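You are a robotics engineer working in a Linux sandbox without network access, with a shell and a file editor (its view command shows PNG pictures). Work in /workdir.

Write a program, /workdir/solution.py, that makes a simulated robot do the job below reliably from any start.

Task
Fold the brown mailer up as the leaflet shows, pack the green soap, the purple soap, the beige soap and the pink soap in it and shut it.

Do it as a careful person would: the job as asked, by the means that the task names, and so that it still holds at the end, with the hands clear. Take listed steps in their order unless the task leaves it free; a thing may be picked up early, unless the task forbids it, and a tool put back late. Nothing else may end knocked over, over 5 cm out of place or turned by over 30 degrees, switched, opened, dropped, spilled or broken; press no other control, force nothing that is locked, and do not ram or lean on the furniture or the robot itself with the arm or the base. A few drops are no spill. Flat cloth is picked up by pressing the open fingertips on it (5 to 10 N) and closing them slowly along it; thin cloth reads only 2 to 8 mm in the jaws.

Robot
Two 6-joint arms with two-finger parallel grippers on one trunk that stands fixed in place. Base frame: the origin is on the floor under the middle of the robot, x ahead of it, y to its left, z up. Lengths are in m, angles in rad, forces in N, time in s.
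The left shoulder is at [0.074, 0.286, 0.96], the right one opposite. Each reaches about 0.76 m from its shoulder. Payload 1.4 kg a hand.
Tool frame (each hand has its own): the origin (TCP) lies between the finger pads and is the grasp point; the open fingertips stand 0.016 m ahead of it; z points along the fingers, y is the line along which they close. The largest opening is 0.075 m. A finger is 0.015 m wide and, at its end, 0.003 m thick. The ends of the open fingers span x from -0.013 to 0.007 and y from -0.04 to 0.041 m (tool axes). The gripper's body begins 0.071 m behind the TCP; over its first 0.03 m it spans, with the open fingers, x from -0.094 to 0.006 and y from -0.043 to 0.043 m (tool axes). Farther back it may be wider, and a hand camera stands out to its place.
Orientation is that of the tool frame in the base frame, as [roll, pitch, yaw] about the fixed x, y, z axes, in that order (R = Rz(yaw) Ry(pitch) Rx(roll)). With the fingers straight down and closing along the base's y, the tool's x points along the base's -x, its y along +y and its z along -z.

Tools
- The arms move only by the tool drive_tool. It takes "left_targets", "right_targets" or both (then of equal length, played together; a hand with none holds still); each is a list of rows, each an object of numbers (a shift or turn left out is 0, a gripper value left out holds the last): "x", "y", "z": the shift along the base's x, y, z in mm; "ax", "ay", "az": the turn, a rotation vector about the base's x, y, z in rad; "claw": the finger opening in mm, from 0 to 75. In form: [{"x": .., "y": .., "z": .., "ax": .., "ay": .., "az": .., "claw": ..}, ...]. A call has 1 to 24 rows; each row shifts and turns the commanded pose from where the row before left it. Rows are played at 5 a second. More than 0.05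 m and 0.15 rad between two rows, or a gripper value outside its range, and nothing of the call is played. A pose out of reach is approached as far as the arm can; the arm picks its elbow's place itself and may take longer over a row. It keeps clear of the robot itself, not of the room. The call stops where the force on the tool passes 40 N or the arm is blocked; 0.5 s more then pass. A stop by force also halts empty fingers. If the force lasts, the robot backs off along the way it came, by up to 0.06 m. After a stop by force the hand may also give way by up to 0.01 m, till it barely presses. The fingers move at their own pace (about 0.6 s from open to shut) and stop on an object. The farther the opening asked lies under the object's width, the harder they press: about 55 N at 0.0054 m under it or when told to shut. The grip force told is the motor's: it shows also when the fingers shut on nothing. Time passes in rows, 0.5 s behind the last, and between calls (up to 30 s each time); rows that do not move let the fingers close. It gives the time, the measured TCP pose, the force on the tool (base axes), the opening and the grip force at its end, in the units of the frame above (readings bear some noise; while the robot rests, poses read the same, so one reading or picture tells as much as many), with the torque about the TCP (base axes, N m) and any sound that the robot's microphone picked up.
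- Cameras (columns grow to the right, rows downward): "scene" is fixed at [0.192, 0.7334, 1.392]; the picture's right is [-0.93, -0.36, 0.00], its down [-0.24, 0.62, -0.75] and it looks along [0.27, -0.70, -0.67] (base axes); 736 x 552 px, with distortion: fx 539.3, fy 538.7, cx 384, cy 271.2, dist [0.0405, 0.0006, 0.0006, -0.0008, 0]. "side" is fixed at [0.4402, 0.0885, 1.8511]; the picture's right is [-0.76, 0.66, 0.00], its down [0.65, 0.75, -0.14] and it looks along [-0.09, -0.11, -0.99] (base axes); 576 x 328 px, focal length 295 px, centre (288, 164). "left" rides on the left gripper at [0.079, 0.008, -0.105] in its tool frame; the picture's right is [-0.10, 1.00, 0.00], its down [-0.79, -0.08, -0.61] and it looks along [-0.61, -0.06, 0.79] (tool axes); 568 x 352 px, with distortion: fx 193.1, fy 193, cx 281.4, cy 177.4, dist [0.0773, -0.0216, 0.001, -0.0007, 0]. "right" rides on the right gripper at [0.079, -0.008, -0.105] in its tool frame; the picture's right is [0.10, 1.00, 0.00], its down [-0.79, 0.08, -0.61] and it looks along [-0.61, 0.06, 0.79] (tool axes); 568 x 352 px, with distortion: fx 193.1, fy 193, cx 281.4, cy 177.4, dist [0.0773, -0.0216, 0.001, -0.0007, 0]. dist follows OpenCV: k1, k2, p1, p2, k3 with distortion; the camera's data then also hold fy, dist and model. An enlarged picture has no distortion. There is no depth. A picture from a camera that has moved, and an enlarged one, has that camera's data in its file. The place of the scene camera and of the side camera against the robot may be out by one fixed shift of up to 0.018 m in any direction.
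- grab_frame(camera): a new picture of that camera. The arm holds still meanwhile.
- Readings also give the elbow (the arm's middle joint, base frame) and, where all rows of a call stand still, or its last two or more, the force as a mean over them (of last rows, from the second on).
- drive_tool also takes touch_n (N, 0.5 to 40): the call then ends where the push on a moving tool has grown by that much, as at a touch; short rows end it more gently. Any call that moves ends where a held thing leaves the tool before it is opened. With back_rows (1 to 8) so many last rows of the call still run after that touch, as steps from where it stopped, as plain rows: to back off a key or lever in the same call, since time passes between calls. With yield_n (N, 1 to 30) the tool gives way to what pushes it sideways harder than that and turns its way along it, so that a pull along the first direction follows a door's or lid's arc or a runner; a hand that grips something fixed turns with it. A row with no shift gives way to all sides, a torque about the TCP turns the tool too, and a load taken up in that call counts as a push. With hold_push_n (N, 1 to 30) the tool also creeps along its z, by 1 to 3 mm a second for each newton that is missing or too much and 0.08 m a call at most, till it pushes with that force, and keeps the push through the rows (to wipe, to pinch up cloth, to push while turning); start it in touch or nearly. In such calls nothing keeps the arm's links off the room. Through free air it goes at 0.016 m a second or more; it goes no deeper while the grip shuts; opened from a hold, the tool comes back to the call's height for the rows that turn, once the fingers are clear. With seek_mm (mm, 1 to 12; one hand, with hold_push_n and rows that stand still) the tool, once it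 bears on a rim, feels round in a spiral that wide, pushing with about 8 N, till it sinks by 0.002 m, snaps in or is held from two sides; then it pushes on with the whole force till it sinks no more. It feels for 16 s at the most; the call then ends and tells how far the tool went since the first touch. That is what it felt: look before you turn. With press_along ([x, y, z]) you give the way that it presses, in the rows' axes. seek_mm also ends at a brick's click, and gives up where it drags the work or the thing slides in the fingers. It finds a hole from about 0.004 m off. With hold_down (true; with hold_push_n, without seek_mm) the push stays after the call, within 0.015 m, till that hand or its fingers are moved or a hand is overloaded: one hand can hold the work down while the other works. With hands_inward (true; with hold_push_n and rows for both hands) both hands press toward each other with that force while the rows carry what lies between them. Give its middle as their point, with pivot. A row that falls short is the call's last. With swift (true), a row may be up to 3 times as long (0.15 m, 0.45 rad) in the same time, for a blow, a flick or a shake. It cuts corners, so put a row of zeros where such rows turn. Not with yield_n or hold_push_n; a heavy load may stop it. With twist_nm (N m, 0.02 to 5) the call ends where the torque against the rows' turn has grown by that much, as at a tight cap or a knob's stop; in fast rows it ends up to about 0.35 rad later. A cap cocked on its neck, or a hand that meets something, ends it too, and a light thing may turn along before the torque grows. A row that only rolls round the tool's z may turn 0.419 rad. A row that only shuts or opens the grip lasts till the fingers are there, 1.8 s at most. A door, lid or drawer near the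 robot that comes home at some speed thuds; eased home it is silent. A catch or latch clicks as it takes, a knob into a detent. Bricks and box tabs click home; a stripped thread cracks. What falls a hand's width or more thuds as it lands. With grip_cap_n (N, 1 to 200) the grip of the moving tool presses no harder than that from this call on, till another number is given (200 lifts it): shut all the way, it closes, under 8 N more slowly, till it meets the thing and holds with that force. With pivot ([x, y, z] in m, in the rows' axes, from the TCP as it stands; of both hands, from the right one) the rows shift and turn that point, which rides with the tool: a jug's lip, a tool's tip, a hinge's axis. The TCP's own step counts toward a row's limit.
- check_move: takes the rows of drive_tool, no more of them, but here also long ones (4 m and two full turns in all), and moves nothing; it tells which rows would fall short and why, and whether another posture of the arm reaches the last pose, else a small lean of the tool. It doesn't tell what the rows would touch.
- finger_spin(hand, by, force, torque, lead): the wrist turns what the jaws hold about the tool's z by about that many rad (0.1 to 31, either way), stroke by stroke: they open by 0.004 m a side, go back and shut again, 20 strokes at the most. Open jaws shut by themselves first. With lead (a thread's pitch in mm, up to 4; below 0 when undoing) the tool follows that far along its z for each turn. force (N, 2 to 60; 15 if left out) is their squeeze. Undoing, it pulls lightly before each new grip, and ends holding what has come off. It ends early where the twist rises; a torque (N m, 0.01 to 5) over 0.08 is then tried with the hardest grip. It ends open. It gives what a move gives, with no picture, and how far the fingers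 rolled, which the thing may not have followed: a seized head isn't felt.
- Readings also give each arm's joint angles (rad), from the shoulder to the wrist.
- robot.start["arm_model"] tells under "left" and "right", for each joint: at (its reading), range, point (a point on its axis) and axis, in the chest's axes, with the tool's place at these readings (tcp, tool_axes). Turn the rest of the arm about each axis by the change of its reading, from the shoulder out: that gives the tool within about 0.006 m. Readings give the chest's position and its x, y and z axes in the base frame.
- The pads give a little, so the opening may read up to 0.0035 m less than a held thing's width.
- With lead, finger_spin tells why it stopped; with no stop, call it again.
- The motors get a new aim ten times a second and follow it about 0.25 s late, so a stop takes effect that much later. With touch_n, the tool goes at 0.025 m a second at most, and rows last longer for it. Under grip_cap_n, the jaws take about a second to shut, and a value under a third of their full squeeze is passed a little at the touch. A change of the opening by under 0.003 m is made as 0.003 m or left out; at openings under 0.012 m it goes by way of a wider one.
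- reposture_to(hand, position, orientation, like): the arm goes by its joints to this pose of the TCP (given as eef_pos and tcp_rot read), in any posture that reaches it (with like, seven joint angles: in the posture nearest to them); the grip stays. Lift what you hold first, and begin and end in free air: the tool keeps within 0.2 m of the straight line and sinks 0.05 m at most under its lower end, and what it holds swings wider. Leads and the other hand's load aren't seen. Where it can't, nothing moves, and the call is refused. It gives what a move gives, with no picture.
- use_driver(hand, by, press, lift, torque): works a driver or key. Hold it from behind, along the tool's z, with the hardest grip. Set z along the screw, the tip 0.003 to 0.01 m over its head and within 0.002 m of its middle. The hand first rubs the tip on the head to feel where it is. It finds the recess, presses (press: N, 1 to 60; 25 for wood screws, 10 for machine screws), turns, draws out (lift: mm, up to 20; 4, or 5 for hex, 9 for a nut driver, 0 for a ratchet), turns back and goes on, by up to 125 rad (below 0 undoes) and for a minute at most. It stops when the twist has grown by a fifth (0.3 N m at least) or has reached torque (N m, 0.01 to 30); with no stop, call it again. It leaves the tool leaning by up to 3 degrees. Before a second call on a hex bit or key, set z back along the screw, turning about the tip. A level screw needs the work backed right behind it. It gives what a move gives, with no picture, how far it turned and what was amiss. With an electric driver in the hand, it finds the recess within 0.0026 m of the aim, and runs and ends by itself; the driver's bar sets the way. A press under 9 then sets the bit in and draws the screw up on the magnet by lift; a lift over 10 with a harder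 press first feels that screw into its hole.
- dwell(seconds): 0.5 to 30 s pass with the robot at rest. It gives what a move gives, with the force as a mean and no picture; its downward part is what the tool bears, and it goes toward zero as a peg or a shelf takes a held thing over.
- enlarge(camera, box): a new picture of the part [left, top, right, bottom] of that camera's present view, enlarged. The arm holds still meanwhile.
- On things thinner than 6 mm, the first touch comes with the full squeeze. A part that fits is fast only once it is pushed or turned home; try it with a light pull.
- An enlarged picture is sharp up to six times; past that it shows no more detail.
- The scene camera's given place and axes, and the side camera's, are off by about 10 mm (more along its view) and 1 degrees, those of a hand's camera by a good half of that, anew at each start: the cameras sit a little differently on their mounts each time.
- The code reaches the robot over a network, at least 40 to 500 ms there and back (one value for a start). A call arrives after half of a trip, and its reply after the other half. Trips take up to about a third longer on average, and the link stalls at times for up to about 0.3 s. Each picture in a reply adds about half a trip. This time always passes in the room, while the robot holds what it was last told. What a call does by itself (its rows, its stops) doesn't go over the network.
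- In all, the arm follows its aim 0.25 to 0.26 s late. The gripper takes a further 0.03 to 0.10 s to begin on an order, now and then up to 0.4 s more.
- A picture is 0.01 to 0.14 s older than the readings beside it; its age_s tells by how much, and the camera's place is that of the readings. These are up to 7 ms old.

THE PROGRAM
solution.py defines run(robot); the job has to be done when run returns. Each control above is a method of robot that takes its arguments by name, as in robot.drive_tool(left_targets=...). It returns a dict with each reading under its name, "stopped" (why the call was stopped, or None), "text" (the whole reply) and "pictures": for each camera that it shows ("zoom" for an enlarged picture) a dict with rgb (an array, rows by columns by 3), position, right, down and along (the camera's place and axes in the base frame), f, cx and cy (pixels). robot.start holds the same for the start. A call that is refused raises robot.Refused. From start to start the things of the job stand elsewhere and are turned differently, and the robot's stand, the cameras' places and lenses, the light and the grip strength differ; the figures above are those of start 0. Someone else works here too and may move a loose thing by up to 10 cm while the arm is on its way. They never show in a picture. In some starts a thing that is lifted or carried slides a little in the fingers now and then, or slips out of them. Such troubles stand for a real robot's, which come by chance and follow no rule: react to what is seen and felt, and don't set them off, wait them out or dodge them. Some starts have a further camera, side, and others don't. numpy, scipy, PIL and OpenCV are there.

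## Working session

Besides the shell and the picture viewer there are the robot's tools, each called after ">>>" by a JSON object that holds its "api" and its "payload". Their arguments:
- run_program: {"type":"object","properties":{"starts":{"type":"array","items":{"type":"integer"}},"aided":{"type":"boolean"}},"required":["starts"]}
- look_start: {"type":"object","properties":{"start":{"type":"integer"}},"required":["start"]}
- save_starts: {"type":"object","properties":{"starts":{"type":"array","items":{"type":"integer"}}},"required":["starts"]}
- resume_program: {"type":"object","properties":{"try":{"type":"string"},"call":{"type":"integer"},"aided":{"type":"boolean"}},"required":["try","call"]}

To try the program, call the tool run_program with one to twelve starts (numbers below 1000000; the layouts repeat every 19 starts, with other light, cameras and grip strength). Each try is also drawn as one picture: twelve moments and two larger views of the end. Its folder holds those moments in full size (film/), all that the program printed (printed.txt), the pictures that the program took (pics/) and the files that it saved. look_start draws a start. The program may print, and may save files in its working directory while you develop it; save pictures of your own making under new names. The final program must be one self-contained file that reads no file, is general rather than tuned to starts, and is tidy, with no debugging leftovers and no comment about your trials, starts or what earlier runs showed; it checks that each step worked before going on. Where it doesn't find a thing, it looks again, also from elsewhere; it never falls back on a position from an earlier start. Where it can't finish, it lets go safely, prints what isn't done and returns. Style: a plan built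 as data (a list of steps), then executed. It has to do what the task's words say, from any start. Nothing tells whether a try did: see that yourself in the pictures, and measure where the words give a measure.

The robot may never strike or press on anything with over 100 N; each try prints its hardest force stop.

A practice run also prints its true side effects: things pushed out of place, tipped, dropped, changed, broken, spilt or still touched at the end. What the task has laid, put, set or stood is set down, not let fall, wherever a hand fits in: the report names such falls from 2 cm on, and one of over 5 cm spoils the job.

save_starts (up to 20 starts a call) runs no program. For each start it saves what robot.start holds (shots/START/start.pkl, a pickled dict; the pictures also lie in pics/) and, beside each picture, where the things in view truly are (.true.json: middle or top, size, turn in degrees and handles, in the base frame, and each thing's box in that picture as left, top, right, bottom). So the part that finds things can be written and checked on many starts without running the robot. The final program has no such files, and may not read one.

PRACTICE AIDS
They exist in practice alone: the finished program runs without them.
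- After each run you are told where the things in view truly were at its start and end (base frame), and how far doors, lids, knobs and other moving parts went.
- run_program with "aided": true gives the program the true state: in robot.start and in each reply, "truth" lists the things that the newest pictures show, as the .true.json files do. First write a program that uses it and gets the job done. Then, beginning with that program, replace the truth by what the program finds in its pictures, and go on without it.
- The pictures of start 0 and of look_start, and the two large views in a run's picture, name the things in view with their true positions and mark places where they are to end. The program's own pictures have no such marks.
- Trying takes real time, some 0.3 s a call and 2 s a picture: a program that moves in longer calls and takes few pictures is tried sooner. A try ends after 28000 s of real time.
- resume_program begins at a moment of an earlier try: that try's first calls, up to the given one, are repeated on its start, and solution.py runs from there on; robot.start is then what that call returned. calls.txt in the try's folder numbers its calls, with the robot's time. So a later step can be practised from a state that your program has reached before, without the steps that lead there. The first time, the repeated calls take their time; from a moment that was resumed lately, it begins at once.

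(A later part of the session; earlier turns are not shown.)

```bash
cd /workdir; cat dev/bench.py dev/arm.py
```

```text
# ---------------------------------------------------------------- choosing hands and postures

TURNS = np.array([rot(EZ * way) @ rot(EY * tilt) @ rot(EZ * roll) @ axes(-EZ, -EX)
                  for tilt in np.arange(0, 73, 12) * DEG
                  for way in np.arange(0, 360 if tilt else 1, 22.5) * DEG
                  for roll in np.arange(0, 360, 22.5) * DEG])
SIDE_OF = {"left": 1, "right": -1}
PARKED = {hand: frame(axes([0.25, 0.1 * side, -1], -EX), (0.34, 0.47 * side, 0.96)) for hand, side in SIDE_OF.items()}
LINE_OF_SIGHT, WATCH_OPENING = unit([-0.34, 0, 1]), 70 * MM
VIEWPOINTS = np.array([(0.25, 0.55, -0.8), (0.5, 0.4, -0.75), (0, 0.75, -0.65)])
TRUNK_ROOM = 27 * MM
TIP_MIDDLE = np.array([0.5, 0, 16]) * MM
GRIP_LEAVE, GRIP_OPENING, CARD_GRIP, HOLDING_PUSH = 42 * MM, 16 * MM, 200, 12


def finger_corners(depth):
    """Corners of the shut fingers, at their end and depth behind it, from the middle of their end."""
    return np.array([[x, side * (1.65 * MM + 0.176 * d), -d] for d in (0, depth)
                     for x in (5.5 * MM, -5.5 * MM - 0.92 * d) for side in (1, -1)])


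def finger_reach(turns, way, depth):
    """How far the last stretch of the shut fingers reaches along the way, beyond the middle of their end."""
    return (np.swapaxes(turns @ finger_corners(depth).T, -1, -2) * way[..., None, :]).sum(-1).max(-1)


def touching(turns, point, way, depth=0):
    """Tool poses whose shut fingers end at the point and reach just as far along the way as it lies."""
    return frame(turns, point - turns @ TIP_MIDDLE - way * finger_reach(turns, way, depth)[..., None])


def straddling(across, inward, most, step=5):
    """Turns of a hand that closes along across, with its fingers within an angle of inward."""
    return np.array([rot(across * lean) @ axes(inward, np.cross(across, inward) * flip)
                     for lean in np.arange(-most, most + 1, step) * DEG for flip in (1, -1)])


def backed(poses, distance):
    return shifted(poses, -distance * poses[..., :3, 2])


def without(cloud, points, radius=0.02):
    return cloud[cKDTree(np.reshape(points, (-1, 3))).query(cloud)[0] > radius]


class Stroke(NamedTuple):
    """A motion of one hand that can be made with the hand turned in many ways."""

    course: Callable    # turns -> the key poses, from the one that it waits in, and how well each turn suits
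    turns: np.ndarray
    scenes: list        # for each key pose, the points of the mailer that are to be kept clear of
    openings: list
    about: object = None
    press: float = 0    # how hard the hand bears down
    alone: int = 0      # how many key poses are passed before the other hand comes
    takes: object = NOTHING     # the middle of the loose thing that it picks up


class Job(NamedTuple):
    """Something to be done by the best of several strokes, while the other hand may have a job that holds the mailer."""

    strokes: list
    perform: Callable   # takes the choice
    bends: tuple = ()   # the creases that it may change
    hold: object = None


class Choice(NamedTuple):
    score: float
    arm: Arm
    stroke: Stroke
    turn: np.ndarray

    def poses(self):
        return np.array(self.stroke.course(self.turn)[0])

    def cloud(self, first=0):
        arm, poses, openings = self.arm, self.poses()[first:], self.stroke.openings[first:]
        return arm_cloud(arm, np.array([*poses, arm.placed(arm.strained(arm.solve(poses[-1]), self.stroke.press))]), [*openings, openings[-1]])


class Way(NamedTuple):
    score: float
    job: Job
    work: Choice
    hold: Choice


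class Bench(Driver):
    """Both arms at the table, with what is known of the things on it."""

    def __init__(self, robot):
        super().__init__(robot)
        self.tracker = Tracker(self.arms)
        self.fixed, self.tray, self.edge = NOTHING, None, None
        self.soaps, self.packed, self.clicks = dict.fromkeys(SOAP_TINTS), set(), dict.fromkeys(SIDES, 0)
        self.swung = set()      # the creases that may have changed since the last survey
        self.tried = {hand: [] for hand in HANDS}   # the postures in which this step was tried

    @property
    def things(self):
        """Points on all that is on the table besides the mailer and what is in it."""
        loose = [apply(pose, SOAP_SKIN[::3]) for name, pose in self.soaps.items() if pose is not None and name not in self.packed]
        if self.tray is not None and all(pose is None for pose in self.soaps.values()):
            loose = [thinned(MAP[self.tray], 10 * MM) + 0.025 * EZ]
        return np.vstack([self.fixed, *loose])

    def sight(self, arm):
        return Sight(arm, self.shoot(arm), self.other(arm))

    def look(self, arm):
        """Check on the mailer with one camera, shortly before that hand touches it."""
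        sight = self.sight(arm)
        before = apply(inv(self.tracker.box()) @ arm.pose(), TIP)
        self.tracker.update([sight])
        if self.tracker.share < 0.35 or norm(apply(inv(self.tracker.box()) @ arm.pose(), TIP) - before) > 0.02:
            raise Trouble("the mailer isn't where it was")
        return sight

    def watching(self, target, way, distance):
        """The stroke that holds the hand's camera where it sees the target along this way."""
        cloud = self.mailer_cloud()

        def course(turns):
            rays = turns @ LINE_OF_SIGHT
            pose = frame(turns, target - distance * rays - turns @ MOUNTS["left"][:3, 3])
            room = cKDTree(cloud).query(apply(pose, TIP), distance_upper_bound=0.07)[0]
            return [pose] * 2, 12 * (rays @ way - 1) + 2 * (turns[..., 0] @ EZ) - 10 * distance + 2 - 9 * (room < 0.06)
        return Stroke(course, TURNS, [cloud] * 2, [WATCH_OPENING] * 2)

    def watch(self, arms, target, way, distance=0.28):
        """Of these arms, take the one that gets there best to where it sees the target; gives that arm."""
        strokes = [self.watching(target, unit(way), distance + more) for more in (0, 0.06)]
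        choices = [self.best(arm, strokes, self.body(self.other(arm)) if self.other(arm).holds else NOTHING) for arm in arms if not arm.load]
        choice = max(filter(None, choices), key=lambda choice: choice.score, default=None)
        if choice and norm(choice.poses()[0][:3, 3] - choice.arm.aim[:3, 3]) > 0.02:
            self.travel(choice.arm, choice.poses()[0], WATCH_OPENING)
        return choice.arm if choice else arms[0]

    def watch_mailer(self, arm, way):
        cloud = self.mailer_cloud()
        return self.watch([arm], (cloud.min(0) + cloud.max(0)) / 2, way * [1, -SIDE_OF[arm.hand], 1])

    def make_out(self, arms):
        """Look at the mailer with these hands' cameras, from other sides if it isn't made out."""
        for way, least in zip(VIEWPOINTS, (0.84, 0.8, 0.7)):
            for arm in sorted(arms, key=lambda arm: norm(arm.aim[:3, 3] - self.tracker.box()[:3, 3])):
                self.watch_mailer(arm, way)
            if self.tracker.update([self.sight(arm) for arm in arms], sorted(self.swung), least):
                return
            self.swung.update([BASE, *np.nonzero(self.tracker.folds > 10 * DEG)[0]])
            self.tracker.doubt(10 * MM, self.swung, 4 * DEG)
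        raise Trouble("the mailer can't be made out")

    def survey(self):
        self.let_go()
        self.make_out(list(self.arms.values()))
        self.swung.clear()

    def mailer_cloud(self, folds=None):
        return BLANK.cloud(self.tracker.frames(folds))

    def swept(self, stroke):
        """Where the mailer's panels go in a stroke."""
        return np.vstack([NOTHING, without(thinned(np.vstack(stroke.scenes), 4 * MM), self.mailer_cloud(), 8 * MM)])

    def body(self, arm):
        return arm_cloud(arm, np.array([arm.pose(), arm.placed(arm.order)]), arm.opening)

    @staticmethod
    def roomy(arm, stroke, poses, qs, some, clouds, other):
        """Those of some turns in which the stroke stays clear, and how clear. The robot itself goes by where the hands are told to be."""
        room = np.full(len(some), 2.5)
        for k, (opening, cloud) in enumerate(zip(stroke.openings, clouds)):
            if len(some):
                order = arm.strained(qs[k, some], stroke.press * (k > 0))
                room = np.minimum(room, trunk_gap(apply(chain(arm.hand, order)[0], shape(opening).hull)).min(1) / TRUNK_ROOM)
                room = np.minimum(room, clearance(arm, poses[k, some], opening, cloud))
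                if stroke.press and k == len(clouds) - 1:
                    room = np.minimum(room, clearance(arm, arm.placed(order), opening, other, floor=0))
                some, room = some[room >= 1], room[room >= 1]
        return some, room

    def best(self, arm, strokes, other=NOTHING):
        """The best way for this arm to make one of the strokes, clear of all things and the other arm's cloud."""
        found = None
        for stroke in strokes:
            poses, merit = stroke.course(stroke.turns)
            poses = np.array(poses)
            qs = arm.solve(poses)
            free = leeway(qs).min(0)
            score = merit + 2.5 * np.minimum(free, 0.3) - 0.1 * norm(qs[0] - arm.q)
            for q in self.tried[arm.hand]:
                score -= 0.7 * np.exp(-norm(qs[1] - q) ** 2 / 0.1)
            ranked = [i for i in np.argsort(-score) if free[i] > 0.07 and merit[i] > -5]
            things = without(self.things, stroke.takes, 0.036)
            clouds = [np.vstack([scene, things, NOTHING if k < stroke.alone else other]) for k, scene in enumerate(stroke.scenes)]
            for k in range(0, len(ranked), 64):
                some = np.array(ranked[k:k + 64])
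                if found and score[some[0]] + 1.5 < found.score:
                    break
                some, room = self.roomy(arm, stroke, poses, qs, some, clouds, other)
                for i, total in zip(some, score[some] + room - 1):
                    if not found or total > found.score:
                        found = Choice(total, arm, stroke, stroke.turns[i])
        return found

    def way_to(self, arm, goal, opening):
        return route(arm, goal, min(opening, arm.claw), np.vstack([self.mailer_cloud(), self.things]), self.body(self.other(arm)))

    def travel(self, arm, goal, opening):
        """Take the hand to the goal through free air; the other hand makes way if it has to."""
        try:
            way = self.way_to(arm, goal, opening)
        except Trouble:
            if self.other(arm).holds:
                raise
            self.park(self.other(arm))
            way = self.way_to(arm, goal, opening)
        arm.claw, before = min(opening, arm.claw), arm.q
        self.move(arm, way + way[-1:], pace=0.03, claws=[arm.claw] * len(way) + [opening])
        arm.learn_lags(before)

    def park(self, arm):
        self.move(arm, self.way_to(arm, PARKED[arm.hand], arm.claw), pace=0.035)

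    def clear_for(self, choice):
        """Take the other hand away, if it is idle and near the stroke."""
        other, busy = self.other(choice.arm), np.vstack([choice.cloud(), self.swept(choice.stroke)])
        if not other.holds and clearance(other, other.pose()[None], other.claw, busy, False)[0] < 0.03:
            self.park(other)

    def arrive(self, choice):
        """Bring the hand to where its stroke begins, by what its camera sees there."""
        arm = choice.arm
        self.travel(arm, choice.poses()[0], choice.stroke.openings[0])
        self.look(arm)
        self.move(arm, choice.poses()[0], settle=1, within=2 * MM)
        arm.lead = np.zeros(3)

    def let_go(self):
        """Take the hands that are at work away from it, the holding one last."""
        for arm in sorted(self.arms.values(), key=lambda arm: arm.holds):
            if arm.lead is not None:
                self.release(arm)

    def release(self, arm):
        """Stop pushing, open the fingers if they hold card, and draw them back."""
        self.move(arm, arm.pose())
        if arm.opening > arm.claw + 0.5 * MM and not arm.load:
            self.set_claw(arm, arm.opening + GRIP_OPENING)
        self.leave(arm, backed(arm.aim, GRIP_LEAVE))

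    def leave(self, arm, poses, **options):
        self.move(arm, poses, **options)
        arm.lead = arm.anchor = None
        self.tracker.doubt(2 * MM)

    def grasp(self, choice):
        """Close the hand on the card; the light mailer falls in with it."""
        arm = choice.arm
        self.arrive(choice)
        self.move(arm, choice.poses()[1], pace=0.008, settle=1)
        self.set_claw(arm, 0, grip_cap_n=CARD_GRIP)
        self.tracker.doubt(2 * MM)
        if not 0.6 * MM < arm.opening < 3.5 * MM:
            raise Trouble("the fingers missed the card")

    def plan(self, job):
        """The best hand and posture for the job and for its hold, or None."""
        pairs, holds = [], job.hold.strokes if job.hold else []
        for arm in self.arms.values():
            for stroke in job.strokes:
                work = self.best(arm, [stroke])
                hold = work and holds and self.best(self.other(arm), holds, np.vstack([work.cloud(), self.swept(stroke)]))
                if work and holds and not hold:
                    fingers = shape(0).skin[shape(0).skin[:, 2] > -0.04]
                    hold = self.best(self.other(arm), holds, np.vstack([*apply(work.poses(), fingers), self.swept(stroke)]))
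                    work = hold and self.best(arm, [stroke], hold.cloud(hold.stroke.alone))
                if work:
                    pairs.append(Way(work.score + (0.5 * hold.score if hold else 0), job, work, hold))
        return max(pairs, key=lambda way: way.score, default=None)

    def do(self, way):
        self.swung.update(way.job.bends)
        for choice in filter(None, (way.work, way.hold)):
            self.tried[choice.arm.hand].append(choice.arm.solve(choice.poses()[1]))
        if way.hold:
            self.swung.update(way.job.hold.bends)
            self.clear_for(way.hold)
            way.job.hold.perform(way.hold)
            way.hold.arm.anchor = apply(way.hold.arm.reading, TIP)
        self.clear_for(way.work)
        way.job.perform(way.work)


# ---------------------------------------------------------------- soft joints

STIFFNESS = np.array([80, 80, 80, 10, 10, 10.0])
FRICTION_LAG = np.array([7, 19, 18, 21, 15, 14]) * 1e-3
FLEX = np.array([0.2, 0.6, 0.6, 4.6, 2.7, 0.8]) * 1e-3
PLAY = np.array([3.1, 1.6, 1.1, 0.8, 1.5, 0.7]) * 1e-3
STAND, ZEROS, LEFTOVER, ERRORS = slice(0, 5), slice(5, 11), slice(11, 17), 17
ERROR_MEAN = np.r_[0, 0, 0, 0, -20, 0, 3, 5, -5, -4, -4, np.zeros(6)] * 1e-3
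ERROR_SPREAD = np.r_[8, 4, 4, 5, 8, 8, 12, 10, 50, 20, 40, 0.8, 0.8, 0.8, 5, 5, 5] * 1e-3
TOOL_SHIFT = frame(p=(-0.5 * MM, 0, -1.4 * MM))
MOST_LEAD = 20 * MM
ROW = ("x", "y", "z", "ax", "ay", "az", "claw")
MOUNTS = {"left": frame(rot([-0.495, -0.548, 1.601]), (0.079, 0.008, -0.1045)),
          "right": frame(rot([-0.533, -0.485, 1.415]), (0.079, -0.008, -0.1045))}


class Arm:
    """One arm: what it reads, what it was told, and where its hand truly is by the errors found so far."""

    def __init__(self, hand, reply):
        self.hand, self.errors, self.mount, self.card_tint = hand, ERROR_MEAN.copy(), MOUNTS[hand], None
        self.read(reply)
        self.told_mount = inv(self.reading) @ View(reply["pictures"][hand]).pose
        self.order, self.way, self.force = self.q, np.zeros(6), np.zeros(3)
        self.lag = {1: FRICTION_LAG.copy(), -1: FRICTION_LAG.copy()}
        self.claw, self.aim = self.opening, self.pose()
        self.lead = None        # while it is at work on something: how far it has to aim beyond where it is to be
        self.anchor = None      # while it holds the mailer: where its fingertips were at first
        self.load = None

    @property
    def holds(self):
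        return self.anchor is not None

    def read(self, reply):
        self.opening = reply[self.hand + "_gripper_width"]
        self.reads(frame(Rot.from_euler("xyz", reply[self.hand + "_tcp_rot"]).as_matrix(), reply[self.hand + "_eef_pos"]))

    def reads(self, pose):
        self.reading, self.q = pose, joints(self.hand, pose)

    def stand(self, errors):
        return shifted(about(SHOULDER[self.hand], [*errors[3:5], 0], 1), errors[:3])

    def placed(self, q, errors=None):
        """True hand poses for joint readings, without the give under load."""
        errors = self.errors if errors is None else errors
        return self.stand(errors) @ chain(self.hand, q + errors[ZEROS])[0] @ nudge(TOOL_SHIFT, errors[LEFTOVER])

    def solve(self, poses):
        nominal = inv(self.stand(self.errors)) @ poses @ inv(nudge(TOOL_SHIFT, self.errors[LEFTOVER]))
        return joints(self.hand, nominal) - self.errors[ZEROS]

    def give(self, q, order):
        load = weight(self.hand, q) - (order - q) * STIFFNESS
        return FLEX * load + PLAY * np.tanh(load / (STIFFNESS * 0.003))

    def pose(self):
        return self.placed(self.q + self.give(self.q, self.order))

    def lags(self, way):
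        return np.where(way > 0, self.lag[1], self.lag[-1]) * way

    def spring(self, q, force):
        return torques(self.hand, q, force) / STIFFNESS

    def strained(self, q, press):
        """The order that makes the hand bear down so hard at these joint angles."""
        return q + self.spring(q, -press * EZ)

    def orders(self, poses, forces):
        """Joint orders that lead through the poses with these pushes, ahead of the joints' friction."""
        held, out = self.q, []
        for goal, force in zip(self.solve(np.array(poses)), forces):
            spring = self.spring(goal, force)
            goal = goal - self.give(goal, goal + spring + self.lags(self.way))
            self.way = np.where(np.abs(goal - held) > 0.002, np.sign(goal - held), self.way)
            held = np.where((goal - held) * self.way > 0, goal, held)
            out.append(goal + spring + self.lags(self.way))
        self.aim, self.force = poses[-1], forces[-1]
        return out

    def correction(self):
        """An order that takes the hand the rest of the way to its aim."""
        goal = self.solve(self.aim) - self.give(self.q, self.order)
        short, spring = goal - self.q, self.spring(self.q, self.force)
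        spent = self.order - self.q - spring
        moving = np.abs(short) > 0.0012 * np.array([1, 1, 1, 1.5, 2, 4])
        self.way = np.where(moving, np.sign(short), self.way)
        lag = np.where(spent * self.way > 0.7 * FRICTION_LAG, spent, self.lags(self.way))
        return np.where(moving, goal + lag, self.q + 0.7 * spent) + spring

    def learn_lags(self, before):
        """Take the friction of the joints that have just moved through free air from how far they trail."""
        trail = np.clip((self.order - self.q) * self.way, 0.3 * FRICTION_LAG, 2.5 * FRICTION_LAG)
        for way, lag in self.lag.items():
            lag += np.where((self.way == way) & ((self.q - before) * way > 0.03), 0.5 * (trail - lag), 0)

    def miss(self):
        return apply(self.pose(), TIP) - apply(self.aim, TIP)

    def gave(self):
        """How far a holding hand has been pushed aside."""
        return (apply(self.reading, TIP) - self.anchor) * [1, 1, 0] if self.holds else np.zeros(3)

    def effort(self):
        """The push at the fingertips that the motors' effort stands for, friction included."""
        lever = self.spring(self.q, np.eye(3)).T
        return np.linalg.lstsq(lever / FRICTION_LAG[:, None], (self.order - self.q) / FRICTION_LAG, rcond=None)[0]


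def rows_for(arm, orders, claws):
    """The rows that take the arm through these orders, and the order toward which each one leads."""
    poses = chain(arm.hand, np.array([arm.order, *orders]))[0]
    steps = np.hstack([np.diff(poses[:, :3, 3], axis=0) / MM, rotvec(poses[1:, :3, :3] @ inv(poses[:-1])[:, :3, :3])])
    parts = 1 + np.maximum(norm(steps[:, :3]) / 49, norm(steps[:, 3:]) / 0.148).astype(int)
    toward = np.repeat(np.arange(len(orders)), parts)
    table = np.column_stack([steps / parts[:, None], np.divide(claws, MM)])
    return [dict(zip(ROW, row)) for row in table[toward].tolist()], toward


class Driver:
    """Moves the arms through the robot's tools."""

    def __init__(self, robot):
        self.robot, self.heard = robot, []
        self.arms = {hand: Arm(hand, robot.start) for hand in HANDS}

    def other(self, arm):
        return self.arms[OTHER[arm.hand]]

    def shoot(self, arm):
        view = View(self.call("grab_frame", camera=arm.hand)["pictures"][arm.hand])
        arm.reads(view.pose @ inv(arm.told_mount))
        return view

    def call(self, tool, **arguments):
        reply = getattr(self.robot, tool)(**arguments)
        self.heard += str(reply.get("heard", "")).replace(",", " ").split()
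        for arm in self.arms.values():
            if arm.hand + "_eef_pos" in reply:
                arm.read(reply)
        return reply

    def restart(self, stopped=None):
        """Make the arms' orders known again, where they stand; the hand that holds the mailer takes up its push again."""
        for arm in self.arms.values():
            here, order = arm.reading, arm.order
            self.call("reposture_to", hand=arm.hand, position=here[:3, 3].tolist(),
                      orientation=Rot.from_matrix(here[:3, :3]).as_euler("xyz").tolist())
            arm.order = joints(arm.hand, here)
            if arm.holds and arm is not stopped:
                self.call("drive_tool", **{arm.hand + "_targets": rows_for(arm, [order], [arm.claw])[0]})
                arm.order = order

    def play(self, arm, orders, claws, patience=2, **options):
        """Play a list of joint orders, each with its opening. Work on the card goes on after a harmless stop."""
        claws = np.clip(np.broadcast_to(claws, len(orders)), 0, 0.075)
        rows, toward = rows_for(arm, orders, claws)
        arm.order, arm.claw = orders[-1], claws[-1]
        for i in range(0, len(rows), 24):
            reply = self.call("drive_tool", **{arm.hand + "_targets": rows[i:i + 24]}, **options)
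            stop = reply["stopped"]
            if stop or "out of reach" in reply["text"]:
                self.restart(arm)
                if not patience or stop and (arm.lead is None or arm.load or "force" in stop):
                    arm.aim, arm.force = arm.pose(), np.zeros(3)
                    raise Trouble(stop or "the arm fell short")
                left = toward[i + int(row[1]) - 1:] if (row := re.search(r"row (\d+)", stop or "")) else toward[i + 24:]
                if len(left):
                    self.play(arm, orders[left[0]:], claws[left[0]:], patience - 1, **options)
                return

    def move(self, arm, poses, force=(0, 0, 0), pace=0.012, settle=0, within=MM, claws=None, **options):
        """Lead the hand through the poses, pace m a row, with its push and opening at the end or at each pose."""
        poses = [arm.aim] + list(np.reshape(poses, (-1, 4, 4)))
        forces = np.vstack([arm.force, np.broadcast_to(force, (len(poses) - 1, 3))])
        claws = np.r_[arm.claw, np.broadcast_to(arm.claw if claws is None else claws, len(poses) - 1)]
        rows = [max(norm(b[:3, 3] - a[:3, 3]) / pace, norm(rotvec(b[:3, :3] @ a[:3, :3].T)) / min(8 * pace, 0.13), 1e-3)
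                for a, b in zip(poses, poses[1:])]
        clock = np.r_[0, np.cumsum(np.max([rows, norm(np.diff(forces, axis=0)) / 8, np.abs(np.diff(claws)) / pace], 0))]
        at = np.interp(np.r_[np.linspace(0, clock[-1], int(clock[-1]) + 2)[1:], clock[-1]], clock, np.arange(len(poses)))
        legs = np.minimum(at.astype(int), len(poses) - 2)
        forces = forces[legs] + (at - legs)[:, None] * (forces[legs + 1] - forces[legs])
        orders = arm.orders([blend(poses[i], poses[i + 1], t - i) for i, t in zip(legs, at)], forces)
        self.play(arm, orders, np.interp(at, np.arange(len(poses)), claws), **options)
        self.settle(arm, settle, within)

    def settle(self, arm, times, within=MM):
        for _ in range(times):
            if norm(arm.miss()) > within and norm(arm.effort() - arm.force) < 14:
                self.play(arm, [arm.correction()] * 2, arm.claw)

    def strive(self, arm, poses, force, dip=0, **options):
        """Move against a load. What the hand then misses by is made up for in the next move: sideways, and down by up to dip."""
        poses = shifted(np.reshape(poses, (-1, 4, 4)), self.other(arm).gave())
        self.move(arm, shifted(poses, arm.lead), force, pace=0.008, **options)
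        miss = apply(arm.pose(), TIP) - apply(poses[-1], TIP)
        self.note(arm, f'miss{self.tracker.box()[:3, :3].T @ miss / MM} lead{self.tracker.box()[:3, :3].T @ arm.lead / MM}')
        arm.lead = np.clip(arm.lead - 0.6 * miss, (-MOST_LEAD, -MOST_LEAD, -dip), (MOST_LEAD, MOST_LEAD, 0))
        return miss

    def set_claw(self, arm, opening, **options):
        self.play(arm, [arm.order] * 3, opening, **options)
```

```bash
cd /workdir; cat dev/blank.py dev/body.py dev/debug.py dev/build.py dev/step.sh
```

```text
# ---------------------------------------------------------------- the mailer

HALF_CARD = 1 * MM
SIDES = {"right": 1, "left": -1}
ENDS = {"back": 1, "front": -1}
SLOT = [(79.1, 17.8), (83.3, 17.8), (83.3, 41.5), (79.1, 41.5)]


def mirrored(half):
    """A panel's outline from its half at x > 0."""
    return half + [(-x, y) for x, y in half[::-1]]


def cut_panels():
    """The flat blank in mm, x to its right, y to its lid: name -> (parent, crease point, outward way, outline).
    The base has a crease against the table, about which it rises when the lid outweighs it."""
    arc = np.linspace(0, np.pi / 2, 6)
    notch = [(11 * np.cos(a), -108.3 + 11 * np.sin(a)) for a in arc[:-1]]
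    corner = [(49.8 + 23 * np.cos(a), 241.6 + 23 * np.sin(a)) for a in arc]
    panels = {
        "base": (None, (0, 56.2), (0, -1), mirrored([(87.1, -56.2), (87.1, 56.2)])),
        "front wall": ("base", (0, -56.2), (0, -1), mirrored([(84, -56.2), (84, -108.3)] + notch)),
        "back wall": ("base", (0, 56.2), (0, 1), mirrored([(84, 56.2), (84, 108.3)])),
        "lid": ("back wall", (0, 108.3), (0, 1), mirrored([(76.8, 108.3), (76.8, 217.6)])),
        "tuck flap": ("lid", (0, 217.6), (0, 1), mirrored([(72.8, 217.6)] + corner)),
    }
    ear = [(84, 58.8), (132, 58.8), (136, 62.8), (136, 90.8), (112, 104.8), (84, 106.3)]
    wing = [(76.8, 110.8), (84, 112.3), (91, 115.7), (98, 122.1), (105.8, 131.5), (113.7, 144.4), (120.7, 157.3),
            (120.7, 196.8), (76.8, 212.1)]
    inner = [(145.5, 53.6), (195.3, 50.5), (195.3, 40.5), (197.7, 38.5), (197.7, 21), (195.3, 19)]
    for side, s in SIDES.items():
        def add(name, parent, half, both=False, end=1):
            points = half + [(x, -y) for x, y in half[::-1]] if both else half
            panels[f"{side} {name}"] = (parent, (s * half[0][0], 0), (s, 0), [(s * x, end * y) for x, y in points])
        for end, e in ENDS.items():
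            add(f"{end} ear", f"{end} wall", ear, end=e)
        add("outer wall", "base", [(87.1, 57), (139.5, 57)], True)
        add("wall top", f"{side} outer wall", [(139.5, 54), (145.5, 53.6)], True)
        add("inner wall", f"{side} wall top", inner, True)
        add("wing", "lid", wing)
    return panels


class Blank:
    """The blank's shape: its panels and creases, with points on the panels' rims and faces."""

    def __init__(self):
        panels = cut_panels()
        self.names = list(panels)
        self.index = {name: i for i, name in enumerate(self.names)}
        self.parent = [self.index.get(p[0], -2) for p in panels.values()]
        self.crease = np.array([[*p[1], 0] for p in panels.values()]) * MM
        self.outward = np.array([[*p[2], 0] for p in panels.values()], float)
        self.axis = np.cross(self.outward, EZ)
        self.carries = np.eye(len(panels), dtype=bool)
        for i, parent in list(enumerate(self.parent))[1:]:
            self.carries[:, i] |= self.carries[:, parent]
        self.outline = [np.array([[x, y, 0] for x, y in p[3]]) * MM for p in panels.values()]
        slots = [np.array([[s * x, e * y, 0] for x, y in SLOT]) * MM for s in (1, -1) for e in (1, -1)]
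        self.map = np.full((1200, 1200), -1, np.int16)
        rim = []
        for i, outline in list(enumerate(self.outline)) + [(-1, slot) for slot in slots]:
            cv2.fillPoly(self.map, [np.round((outline[:, :2] * 2000 + 600) * 16).astype(np.int32)], i, shift=4)
            after = np.roll(outline, -1, 0)
            turn = np.sign(np.cross(outline, after)[:, 2].sum() * (i + 0.5))
            for a, b in zip(outline, after):
                count = int(norm(b - a) / (4 * MM) + 0.3)
                rim += [(a + (k + 0.5) / count * (b - a), np.cross(unit(b - a), EZ) * turn, max(i, 0)) for k in range(count)]
        self.points, self.normals, self.owner = map(np.array, zip(*rim))
        self.beyond = self.panel_at(self.points + self.normals * 0.9 * MM)
        self.at_root = self.beyond == np.take(self.parent, self.owner)
        self.hinged = np.bincount(self.owner, self.at_root) * 4 * MM
        rims = [np.vstack([np.linspace(a, b, 1 + int(norm(b - a) / 0.02), endpoint=False) for a, b in zip(outline, np.roll(outline, -1, 0))])
                for outline in self.outline]
        self.rim, self.rim_ends = np.vstack(rims), np.cumsum([len(rim) for rim in rims])[:-1]
        self.rim_owner = np.repeat(np.arange(len(rims)), [len(rim) for rim in rims])
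        grid = np.stack(np.meshgrid(np.arange(-200, 201, 8), np.arange(-108, 270, 8), [0]), -1).reshape(-1, 3) * MM
        self.face = grid[self.panel_at(grid) >= 0]
        self.skin = np.vstack([self.points, self.face])
        self.skin_owner = np.r_[self.owner, self.panel_at(self.face)]

    def panel_at(self, flat):
        cell = np.clip(np.round(flat[..., :2] * 2000 + 600), 0, 1199).astype(int)
        return self.map[cell[..., 1], cell[..., 0]]

    def frames(self, pose, angles):
        """For each panel, the motion from the flat drawing to its place."""
        R = rot(self.axis * angles[:, None])
        out = frame(R, self.crease - turned(R, self.crease))
        out[0] = pose @ out[0]
        for i in range(1, len(out)):
            out[i] = out[self.parent[i]] @ out[i]
        return out

    def hinges(self, frames):
        """A point on each crease, and each crease's direction."""
        return turned(frames[:, :3, :3], self.crease) + frames[:, :3, 3], turned(frames[:, :3, :3], self.axis)

    def cloud(self, frames):
        T = frames[self.skin_owner]
        return turned(T[:, :3, :3], self.skin) + T[:, :3, 3]


BLANK = Blank()
BASE, FRONT, BACK, LID, FLAP = range(5)
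LEAST_TILT = 10 * DEG


# ---------------------------------------------------------------- the room that an arm takes up

GRID_START, GRID_END, CELL = np.array([-140, 0, -250]), np.array([160, 120, 62]), 2
PAD_Z, PAD_THICKNESS = np.array([-48, -12, 19]), np.array([22.5, 7.45, 1.97])
BALL = np.array([[x, y, z] for x in (-1, 0, 1) for y in (-1, 0, 1) for z in (-1, 0, 1) if x or y or z], float)
LINK_RADIUS = 0.072


class Shape:
    """The hand at one opening (mm), as a grid of distances and as points on its skin."""

    def __init__(self, opening):
        x, y, z = np.ogrid[tuple(slice(a, b, CELL) for a, b in zip(GRID_START, GRID_END))]
        half, deep = opening / 2, (x >= -94) & (x <= 6)
        solid = ((x <= 6) & (x >= -5 - 0.92 * (16 - z)) & (z <= 16) & (z >= -56) & (y >= half - 1)
                 & (y <= half + np.interp(z, PAD_Z, PAD_THICKNESS)))
        solid |= deep & (z >= -80) & (z <= -48) & (y <= half + 33)
        solid |= deep & (z >= -94) & (z <= -70) & (y <= 44)
        solid |= (np.hypot(x + 44, y) <= 30) & (z <= -90) & (z >= -200)
        solid |= (x >= -94) & (x <= 80) & (np.hypot(y, z + 116) <= 18)
        solid |= np.hypot(np.hypot(x - 87, y - 6), z + 120) <= 26
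        gap = np.minimum(ndimage.distance_transform_edt(~solid) * CELL, 40) * MM
        wanted = np.clip(np.hypot(np.hypot(x, y - half), z - 16), 20, 80) * 0.1 * MM
        self.gap, self.share = gap.astype(np.float16), (gap / wanted).astype(np.float16)
        self.share[gap >= 40 * MM] = 5
        cells = np.argwhere(solid & ~ndimage.binary_erosion(solid))
        skin = (cells * CELL + GRID_START) * MM
        skin = np.vstack([skin, skin * [1, -1, 1]])
        self.skin = thinned(skin, 10 * MM)
        self.hull = thinned(skin[ConvexHull(skin).vertices], 4 * MM)
        self.hull_wanted = wanted[tuple(self.cells(self.hull).T)]
        self.behind_tips = self.hull[:, 2] < 0

    @staticmethod
    def cells(points):
        p = points * np.float32(1 / MM / CELL)
        p[..., 1] = np.abs(p[..., 1])
        return np.clip(p + np.float32(0.5 - GRID_START / CELL), 0, (GRID_END - GRID_START) // CELL - 1).astype(np.int16)


@functools.cache
def shape_at(opening):
    return Shape(opening)


def shape(opening):
    return shape_at(4 * round(opening / MM / 4))


def thinned(points, cell):
    return points[np.unique(np.round(points / cell), axis=0, return_index=True)[1]]


def link_balls(hand, q):
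    """The middles of balls that cover the arm from its elbow to its wrist."""
    _, p, ways = chain(hand, q)
    elbow, wrist, last = p[..., 2, :], p[..., 3, :], p[..., 4, :]
    along = [elbow + t * (wrist - elbow) for t in np.linspace(0, 1, 6)]
    motor = [wrist + t * (last - wrist) + ahead * ways[..., 4, :] for t, ahead in ((0.3, 0.04), (0.8, 0.06), (1, 0))]
    return np.stack(along + motor, -2)


def trunk_gap(p):
    bar = np.hypot(np.maximum(p[..., 0] - 0.15, 0), np.maximum(p[..., 2] - 0.855, 0))
    column = np.hypot(p[..., 0] - 0.06, np.abs(p[..., 1]) - 0.3) - 0.065
    return np.minimum(np.minimum(bar, column), p[..., 0] - 0.06)


def clearance(arm, poses, opening, cloud, working=True, floor=TABLE):
    """How clear the arm is of the cloud, the table and the trunk at each pose: in m or, for a working hand,
    as a multiple of a margin that dwindles toward the fingertips."""
    hand = shape(opening)
    grid, wanted, margin = (hand.share, hand.hull_wanted, 8 * MM) if working else (hand.gap, 1, 1)
    hull = apply(poses, hand.hull)
    height = np.where(hand.behind_tips | (not working), hull[..., 2] - floor, 1)
    least = (np.minimum(height, trunk_gap(hull)) / wanted).min(1)
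    balls = link_balls(arm.hand, arm.solve(poses))
    links = np.hstack([cKDTree(cloud).query(balls, distance_upper_bound=0.1)[0], trunk_gap(balls[:, -3:]) + 0.034])
    least = np.minimum(least, (links.min(1) - LINK_RADIUS) / margin)
    for i in range(0, len(poses), 64):
        some = poses[i:i + 64]
        middle = some[:, :3, 3].mean(0)
        near = cloud[norm(cloud - middle) < 0.27 + norm(some[:, :3, 3] - middle).max()]
        cells = hand.cells(apply(inv(some).astype(np.float32), near))
        least[i:i + 64] = np.minimum(least[i:i + 64], grid[cells[..., 0], cells[..., 1], cells[..., 2]].min(1, initial=5))
    return least


def arm_cloud(arm, poses, openings):
    """Points on the arm's skin at these poses."""
    balls = link_balls(arm.hand, arm.solve(poses))[..., None, :] + LINK_RADIUS * unit(BALL)
    hands = [apply(pose, shape(opening).skin) for pose, opening in zip(poses, np.broadcast_to(openings, len(poses)))]
    return thinned(np.vstack([*hands, balls.reshape(-1, 3)]), 10 * MM)


def route(arm, goal, opening, things, other):
    """Poses that take the hand to the goal through free air, found on ever denser, lazily checked road maps."""
    def between(a, b):
        return np.linspace(a, b, 2 + int(norm((a - b) * reach) / 0.012))

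    def free(qs):
        """Whether each posture is clear; near the way's ends, not much less clear than those will do."""
        allowed = (0.8 * at_ends - MM + 0.08 * norm((qs[:, None] - ends) * reach)).min(1)
        return gaps(qs) >= np.minimum(allowed, margin)

    def gaps(qs):
        at = arm.placed(qs)
        return np.minimum(clearance(arm, at, opening, things, False), 0.7 * clearance(arm, at, opening, other, False, 0))

    def scattered(count):
        shares = np.clip(random.uniform(-1, 2, (count, 1)) + random.normal(0, 0.2, (count, 6)), 0, 1)
        far = random.uniform(0.1, 1.5, (count, 1))
        poses = arm.placed(ends[0] + shares * (ends[1] - ends[0]) + random.normal(0, 0.12, (count, 6)) * far * (0, 0, 0, 1, 1, 1))
        qs = arm.solve(shifted(poses, far * (random.normal(0, 0.06, (count, 3)) + 0.07 * EZ - 0.03 * poses[:, :3, 2])))
        qs = qs[leeway(qs) > 0.05]
        return qs[free(qs)]

    reach, random = np.array([0.45, 0.45, 0.4, 0.26, 0.19, 0.11]), np.random.default_rng(0)
    nodes = ends = np.array([arm.solve(arm.aim), arm.solve(goal)])
    at_ends = gaps(ends)
    for count, longest, margin in ((200, 9, 0.022), (500, 0.35, 0.02), (900, 0.24, 0.016), (1500, 0.18, 0.012)):
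        nodes = np.vstack([nodes, scattered(count)])
        tree = cKDTree(nodes * reach)
        cost = tree.sparse_distance_matrix(tree, longest, output_type="coo_matrix").tocsr()
        cost.data += 0.03
        clear = {}
        for _ in range(count // 3):
            far, came = dijkstra(cost, indices=1, return_predecessors=True)
            if far[0] > 50:
                break
            way = [0]
            while way[-1] != 1:
                way.append(came[way[-1]])
            for a, b in zip(way, way[1:]):
                if (a, b) not in clear:
                    clear[a, b] = clear[b, a] = free(between(nodes[a], nodes[b])).all()
                if not clear[a, b]:
                    cost[a, b] = cost[b, a] = 100
            if all(clear[leg] for leg in zip(way, way[1:])):
                return list(arm.placed(np.vstack([between(nodes[a], nodes[b])[1:] for a, b in zip(way, way[1:])])))
    raise Trouble(f"no free way for the {arm.hand} hand")


# ================================================================ DEV ONLY
import pickle, base64, zlib, time, traceback, copy, builtins
from PIL import Image
np.set_printoptions(suppress=True, linewidth=200, precision=1)
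class DBG: fresh = {}; calls = 0; truth = {}; time = 0; folds = {}; place = None; cams = {}; grip = {}; probes = 1; notes = 0; states = 0; brief = ''; step = 0; stop = 99
LOG = open('log.txt', 'w', buffering=1)
def print(*a): builtins.print(*a, file=LOG)
def short(n): return ''.join(w[0] for w in n.split()) + {'wall top': 'T', 'wing': 'g', 'lid': 'id'}.get(n.split(' ', 1)[-1], '')
_call = Driver.call
def call(self, tool, **kw):
    r = _call(self, tool, **kw); DBG.calls += 1; DBG.time = r.get('time', DBG.time)
    for t in r.get('truth') or []:
        DBG.truth[t['name']] = t
    if tool != 'grab_frame': DBG.fresh = {}
    DBG.fresh.update({t['name'][13:].replace('lid wing', 'wing'): t['now'] for t in r.get('truth') or [] if 'now' in t})
    for k, v in r.items():
        if tool != 'check_move' and ((k == 'stopped' and v) or any(w in k for w in ('reach', 'sound', 'hear', 'short', 'micro'))): print(f'   !! c{DBG.calls} {k[:11]}: {str(v)[:110]}')
    DBG.reply = r; DBG.grip.update({h: r[h + '_grasp_force'] for h in HANDS if h + '_grasp_force' in r})
    if r.get('stopped'): print('   ', [(h[0], apply(a.pose(), TIP) / MM, r[h + '_ft_force']) for h, a in self.arms.items()])
    for h, a in self.arms.items():
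        if tool == 'drive_tool' and h + '_targets' in kw and norm(r[h + '_ft_force']) > 30: print(f'   ! c{DBG.calls} {h} ft', r[h + '_ft_force'], 'mine', a.effort())
    return r
Driver.call = call
def snapshot(b):
    t = b.tracker
    return copy.deepcopy(dict(arms={h: dict(a.__dict__, load=a.load and tuple(a.load)) for h, a in b.arms.items()}, tracker={k: v for k, v in t.__dict__.items() if k != 'arms'}))
def restore(b, s):
    for h, a in b.arms.items():
        a.card_tint = a.load = a.lead = a.anchor = None; a.__dict__.update({k: v for k, v in copy.deepcopy(s['arms'][h]).items() if k != 'holds'})
        if a.load: a.load = Load(*a.load)
    b.tracker.locked = np.zeros(17, bool); b.tracker.__dict__.update(copy.deepcopy(s['tracker'])); b.tracker.adopt(b.tracker.state)
_shoot = Bench.shoot
def shoot(self, arm):
    v = _shoot(self, arm); r = DBG.reply
    pickle.dump(dict(pic={k: x for k, x in r['pictures'][arm.hand].items() if k != 'rgb'}, rgb=cv2.imencode('.png', r['pictures'][arm.hand]['rgb'])[1], hand=arm.hand, state=snapshot(self), truth=r.get('truth'), r={k: x for k, x in r.items() if k not in ('pictures', 'truth')}), open(f'c{DBG.calls:04d}_{arm.hand}.pkl', 'wb'))
    return v
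Bench.shoot = shoot
def folds_text(b):
    o = ''
    for i, n in enumerate(BLANK.names):
        a, t = b.tracker.folds[i] / DEG, DBG.fresh.get(n)
        if (abs(a - DBG.folds.get(n, (0, 0))[0]) > 2.5 or (t is not None and abs(t - DBG.folds.get(n, (0, 0))[1]) > 2.5)):
            o += f' {short(n)}={a:.0f}' + (f'({t:.0f})' if t is not None else ''); DBG.folds[n] = (a, t if t is not None else a)
    m = DBG.truth.get('brown mailer')
    p = (round(m['centre'][0] * 1e3), round(m['centre'][1] * 1e3), round(m['centre'][2] * 1e3) - 741, round(m['yaw']), m['tilt']) if m else tuple(np.round(b.tracker.place * [1e3, 1e3, 1 / DEG]).astype(int).tolist())
    if DBG.place is None or np.abs(np.subtract(p, DBG.place)).max() > 2:
        o += ' M' + str(p).replace(' ', ''); DBG.place = p
    return o
_update = Tracker.update
def update(self, sights, creases=None, least=0.7):
    arm = sights[-1].arm
    if creases is not None: pickle.dump(creases, open(f'g{DBG.calls:04d}.pkl', 'wb'))
    p0 = apply(inv(self.box()) @ arm.pose(), TIP); q = _update(self, sights, creases, least); p1 = apply(inv(self.box()) @ arm.pose(), TIP)
    print(f'  c{DBG.calls} ' + ('survey' if creases is not None else f'look {arm.hand[0]}') + f' {self.share:.2f} d{norm(p1 - p0) / MM:.1f}' + folds_text(DBG.bench))
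    return q
Tracker.update = update
def describe(b, c):
    R = b.tracker.box()[:3, :3].T @ c.poses()[0][:3, :3]
    return f'{c.arm.hand[0]} s{c.score:.1f} z{np.round(R[:, 2] * 10).astype(int)} x{np.round(R[:, 0] * 10).astype(int)}'
_do = Bench.do
def do(self, way):
    name = way.job.perform.__qualname__.split('.')[1]; DBG.brief += name[0]
    print(f'  c{DBG.calls} {name} at{np.round(self.tracker.place * [1e3, 1e3, 1 / DEG]).astype(int)}', describe(self, way.work), '| hold ' + describe(self, way.hold) if way.hold else '')
    return _do(self, way)
Bench.do = do
def probe(b, arm, tag=''):
    if DBG.probes: b.shoot(arm)
    T = inv(b.tracker.box()) @ arm.pose()
    print(f'  c{DBG.calls} . {tag} tip{apply(T, TIP) / MM} w{arm.opening / MM:.1f} g{DBG.grip.get(arm.hand, 0):.0f} F{np.round(b.tracker.box()[:3, :3].T @ arm.effort()).astype(int)}' + folds_text(b))
Bench.probe = probe
def note(b, arm, tag):
    if DBG.notes: print(f'  c{DBG.calls} : {tag}')
Bench.note = note
def zoom(b, tag, cam='scene', half=0.16, p=None):
    if cam not in DBG.cams: DBG.cams[cam] = b.call('grab_frame', camera=cam)['pictures'][cam]
    c = DBG.cams[cam]; d = (b.tracker.box()[:3, 3] + [0, 0, 0.05] if p is None else p) - c['position']; z = d @ c['along']
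    u = c['cx'] + c['f'] * d @ c['right'] / z; v = c['cy'] + c['f'] * d @ c['down'] / z; H, W = c['rgb'].shape[:2]; h = half * c['f'] / z; w = h * W / H
    r = b.call('enlarge', camera=cam, box=[int(max(0, u - w)), int(max(0, v - h)), int(min(W, u + w)), int(min(H, v + h))])
    Image.fromarray(r['pictures']['zoom']['rgb']).save(f'z{DBG.calls:04d}_{tag}.png'); print(f'  c{DBG.calls} zoom {tag}' + folds_text(b))
def save_state(b, k):
    s = snapshot(b)
    s['bench'] = {n: v for n, v in b.__dict__.items() if n not in ('robot', 'arms', 'tracker')}
    s['calls'] = DBG.calls; s['step'] = k
    pickle.dump(s, open(f'state{DBG.states:02d}.pkl', 'wb')); DBG.states += 1
def run(robot):
    t0 = time.time(); first = 0
    if STATE:
        b = Packer.__new__(Packer); b.robot = robot; b.heard = []; b.arms = {h: Arm.__new__(Arm) for h in HANDS}; b.tracker = Tracker.__new__(Tracker); b.tracker.arms = b.arms
        b.swung = set(); b.tried = {h: [] for h in HANDS}; b.fixed, b.tray, b.soaps, b.packed, b.clicks, b.edge = NOTHING, None, dict.fromkeys(SOAP_TINTS), set(), dict.fromkeys(SIDES, 0), 0.2
        s = pickle.loads(zlib.decompress(base64.b64decode(STATE))); restore(b, s); b.__dict__.update(s['bench']); first = s['step']; DBG.calls = s['calls']
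    else: b = Packer(robot)
    DBG.bench = b; ok = True
    for t in robot.start.get('truth') or []: DBG.truth[t['name']] = t
    try:
        for k, step in list(enumerate(PLAN))[first:DBG.stop]:
            def act(b):
                print(f'== {k} s{DBG.states} c{DBG.calls} t{DBG.time:.0f} real{time.time() - t0:.0f} cpu{time.process_time():.0f}', step.what); save_state(b, k)
                try: step.act(b)
                except Exception: DBG.brief += '!'; raise
            DBG.brief += f' {k}'
            ok = carry_out(b, step._replace(act=act))
            if not ok: break
        print(f'== {k + bool(ok)} s{DBG.states} c{DBG.calls} end'); save_state(b, k + bool(ok))
        if DBG.stop == 99: b.retire()
    except Exception:
        ok = False; print(traceback.format_exc()); DBG.brief += ' CRASH ' + traceback.format_exc().splitlines()[-1][:100]
    builtins.print('OK' if ok else 'FAIL', f't{DBG.time:.0f} real{time.time() - t0:.0f}', DBG.brief)
import sys,glob,pickle,base64,zlib,ast,os
# build.py exp.py [run step|cNNN]
mods=os.environ.get('MODS','kin cam blank body arm track table bench skills place pack plan').split()
src=''.join(open(f'/workdir/dev/{m}.py').read() for m in mods)+open('/workdir/dev/debug.py').read()+'\n'+open(sys.argv[1]).read()
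st=''
if len(sys.argv)>2:
    d=sorted(glob.glob(f'/workdir/runs/{sys.argv[2]}*'))[0]
    if sys.argv[3][0]=='c':
        n=int(sys.argv[3][1:]); s=pickle.load(open(glob.glob(f'{d}/c{n:04d}_*.pkl')[0],'rb'))['state']; s.update(calls=n,step=0); s.setdefault('bench',pickle.load(open(sorted(glob.glob(d+'/state*.pkl'))[-1],'rb'))['bench']); raw=pickle.dumps(s)
    else: raw=open(f'{d}/state{int(sys.argv[3]):02d}.pkl','rb').read()
    st=base64.b64encode(zlib.compress(raw)).decode()
    print('resume',os.path.basename(d),'call',pickle.loads(raw)['calls'])
src+=f'\nSTATE={st!r}\n'; ast.parse(src); open('/workdir/solution.py','w').write(src)
#!/bin/bash
# step.sh run_start step [notes]
f=/workdir/runs/${1%_*}_start${1#*_}/log.txt
awk -v k=$2 '/^==/{p=($2==k)} p' $f | { [ -n "$3" ] && cat || grep -v " : "; } | sed 's/  */ /g; s/\[ /[/g; s/ real[0-9]* cpu[0-9]*.*//' | cut -c1-190
```

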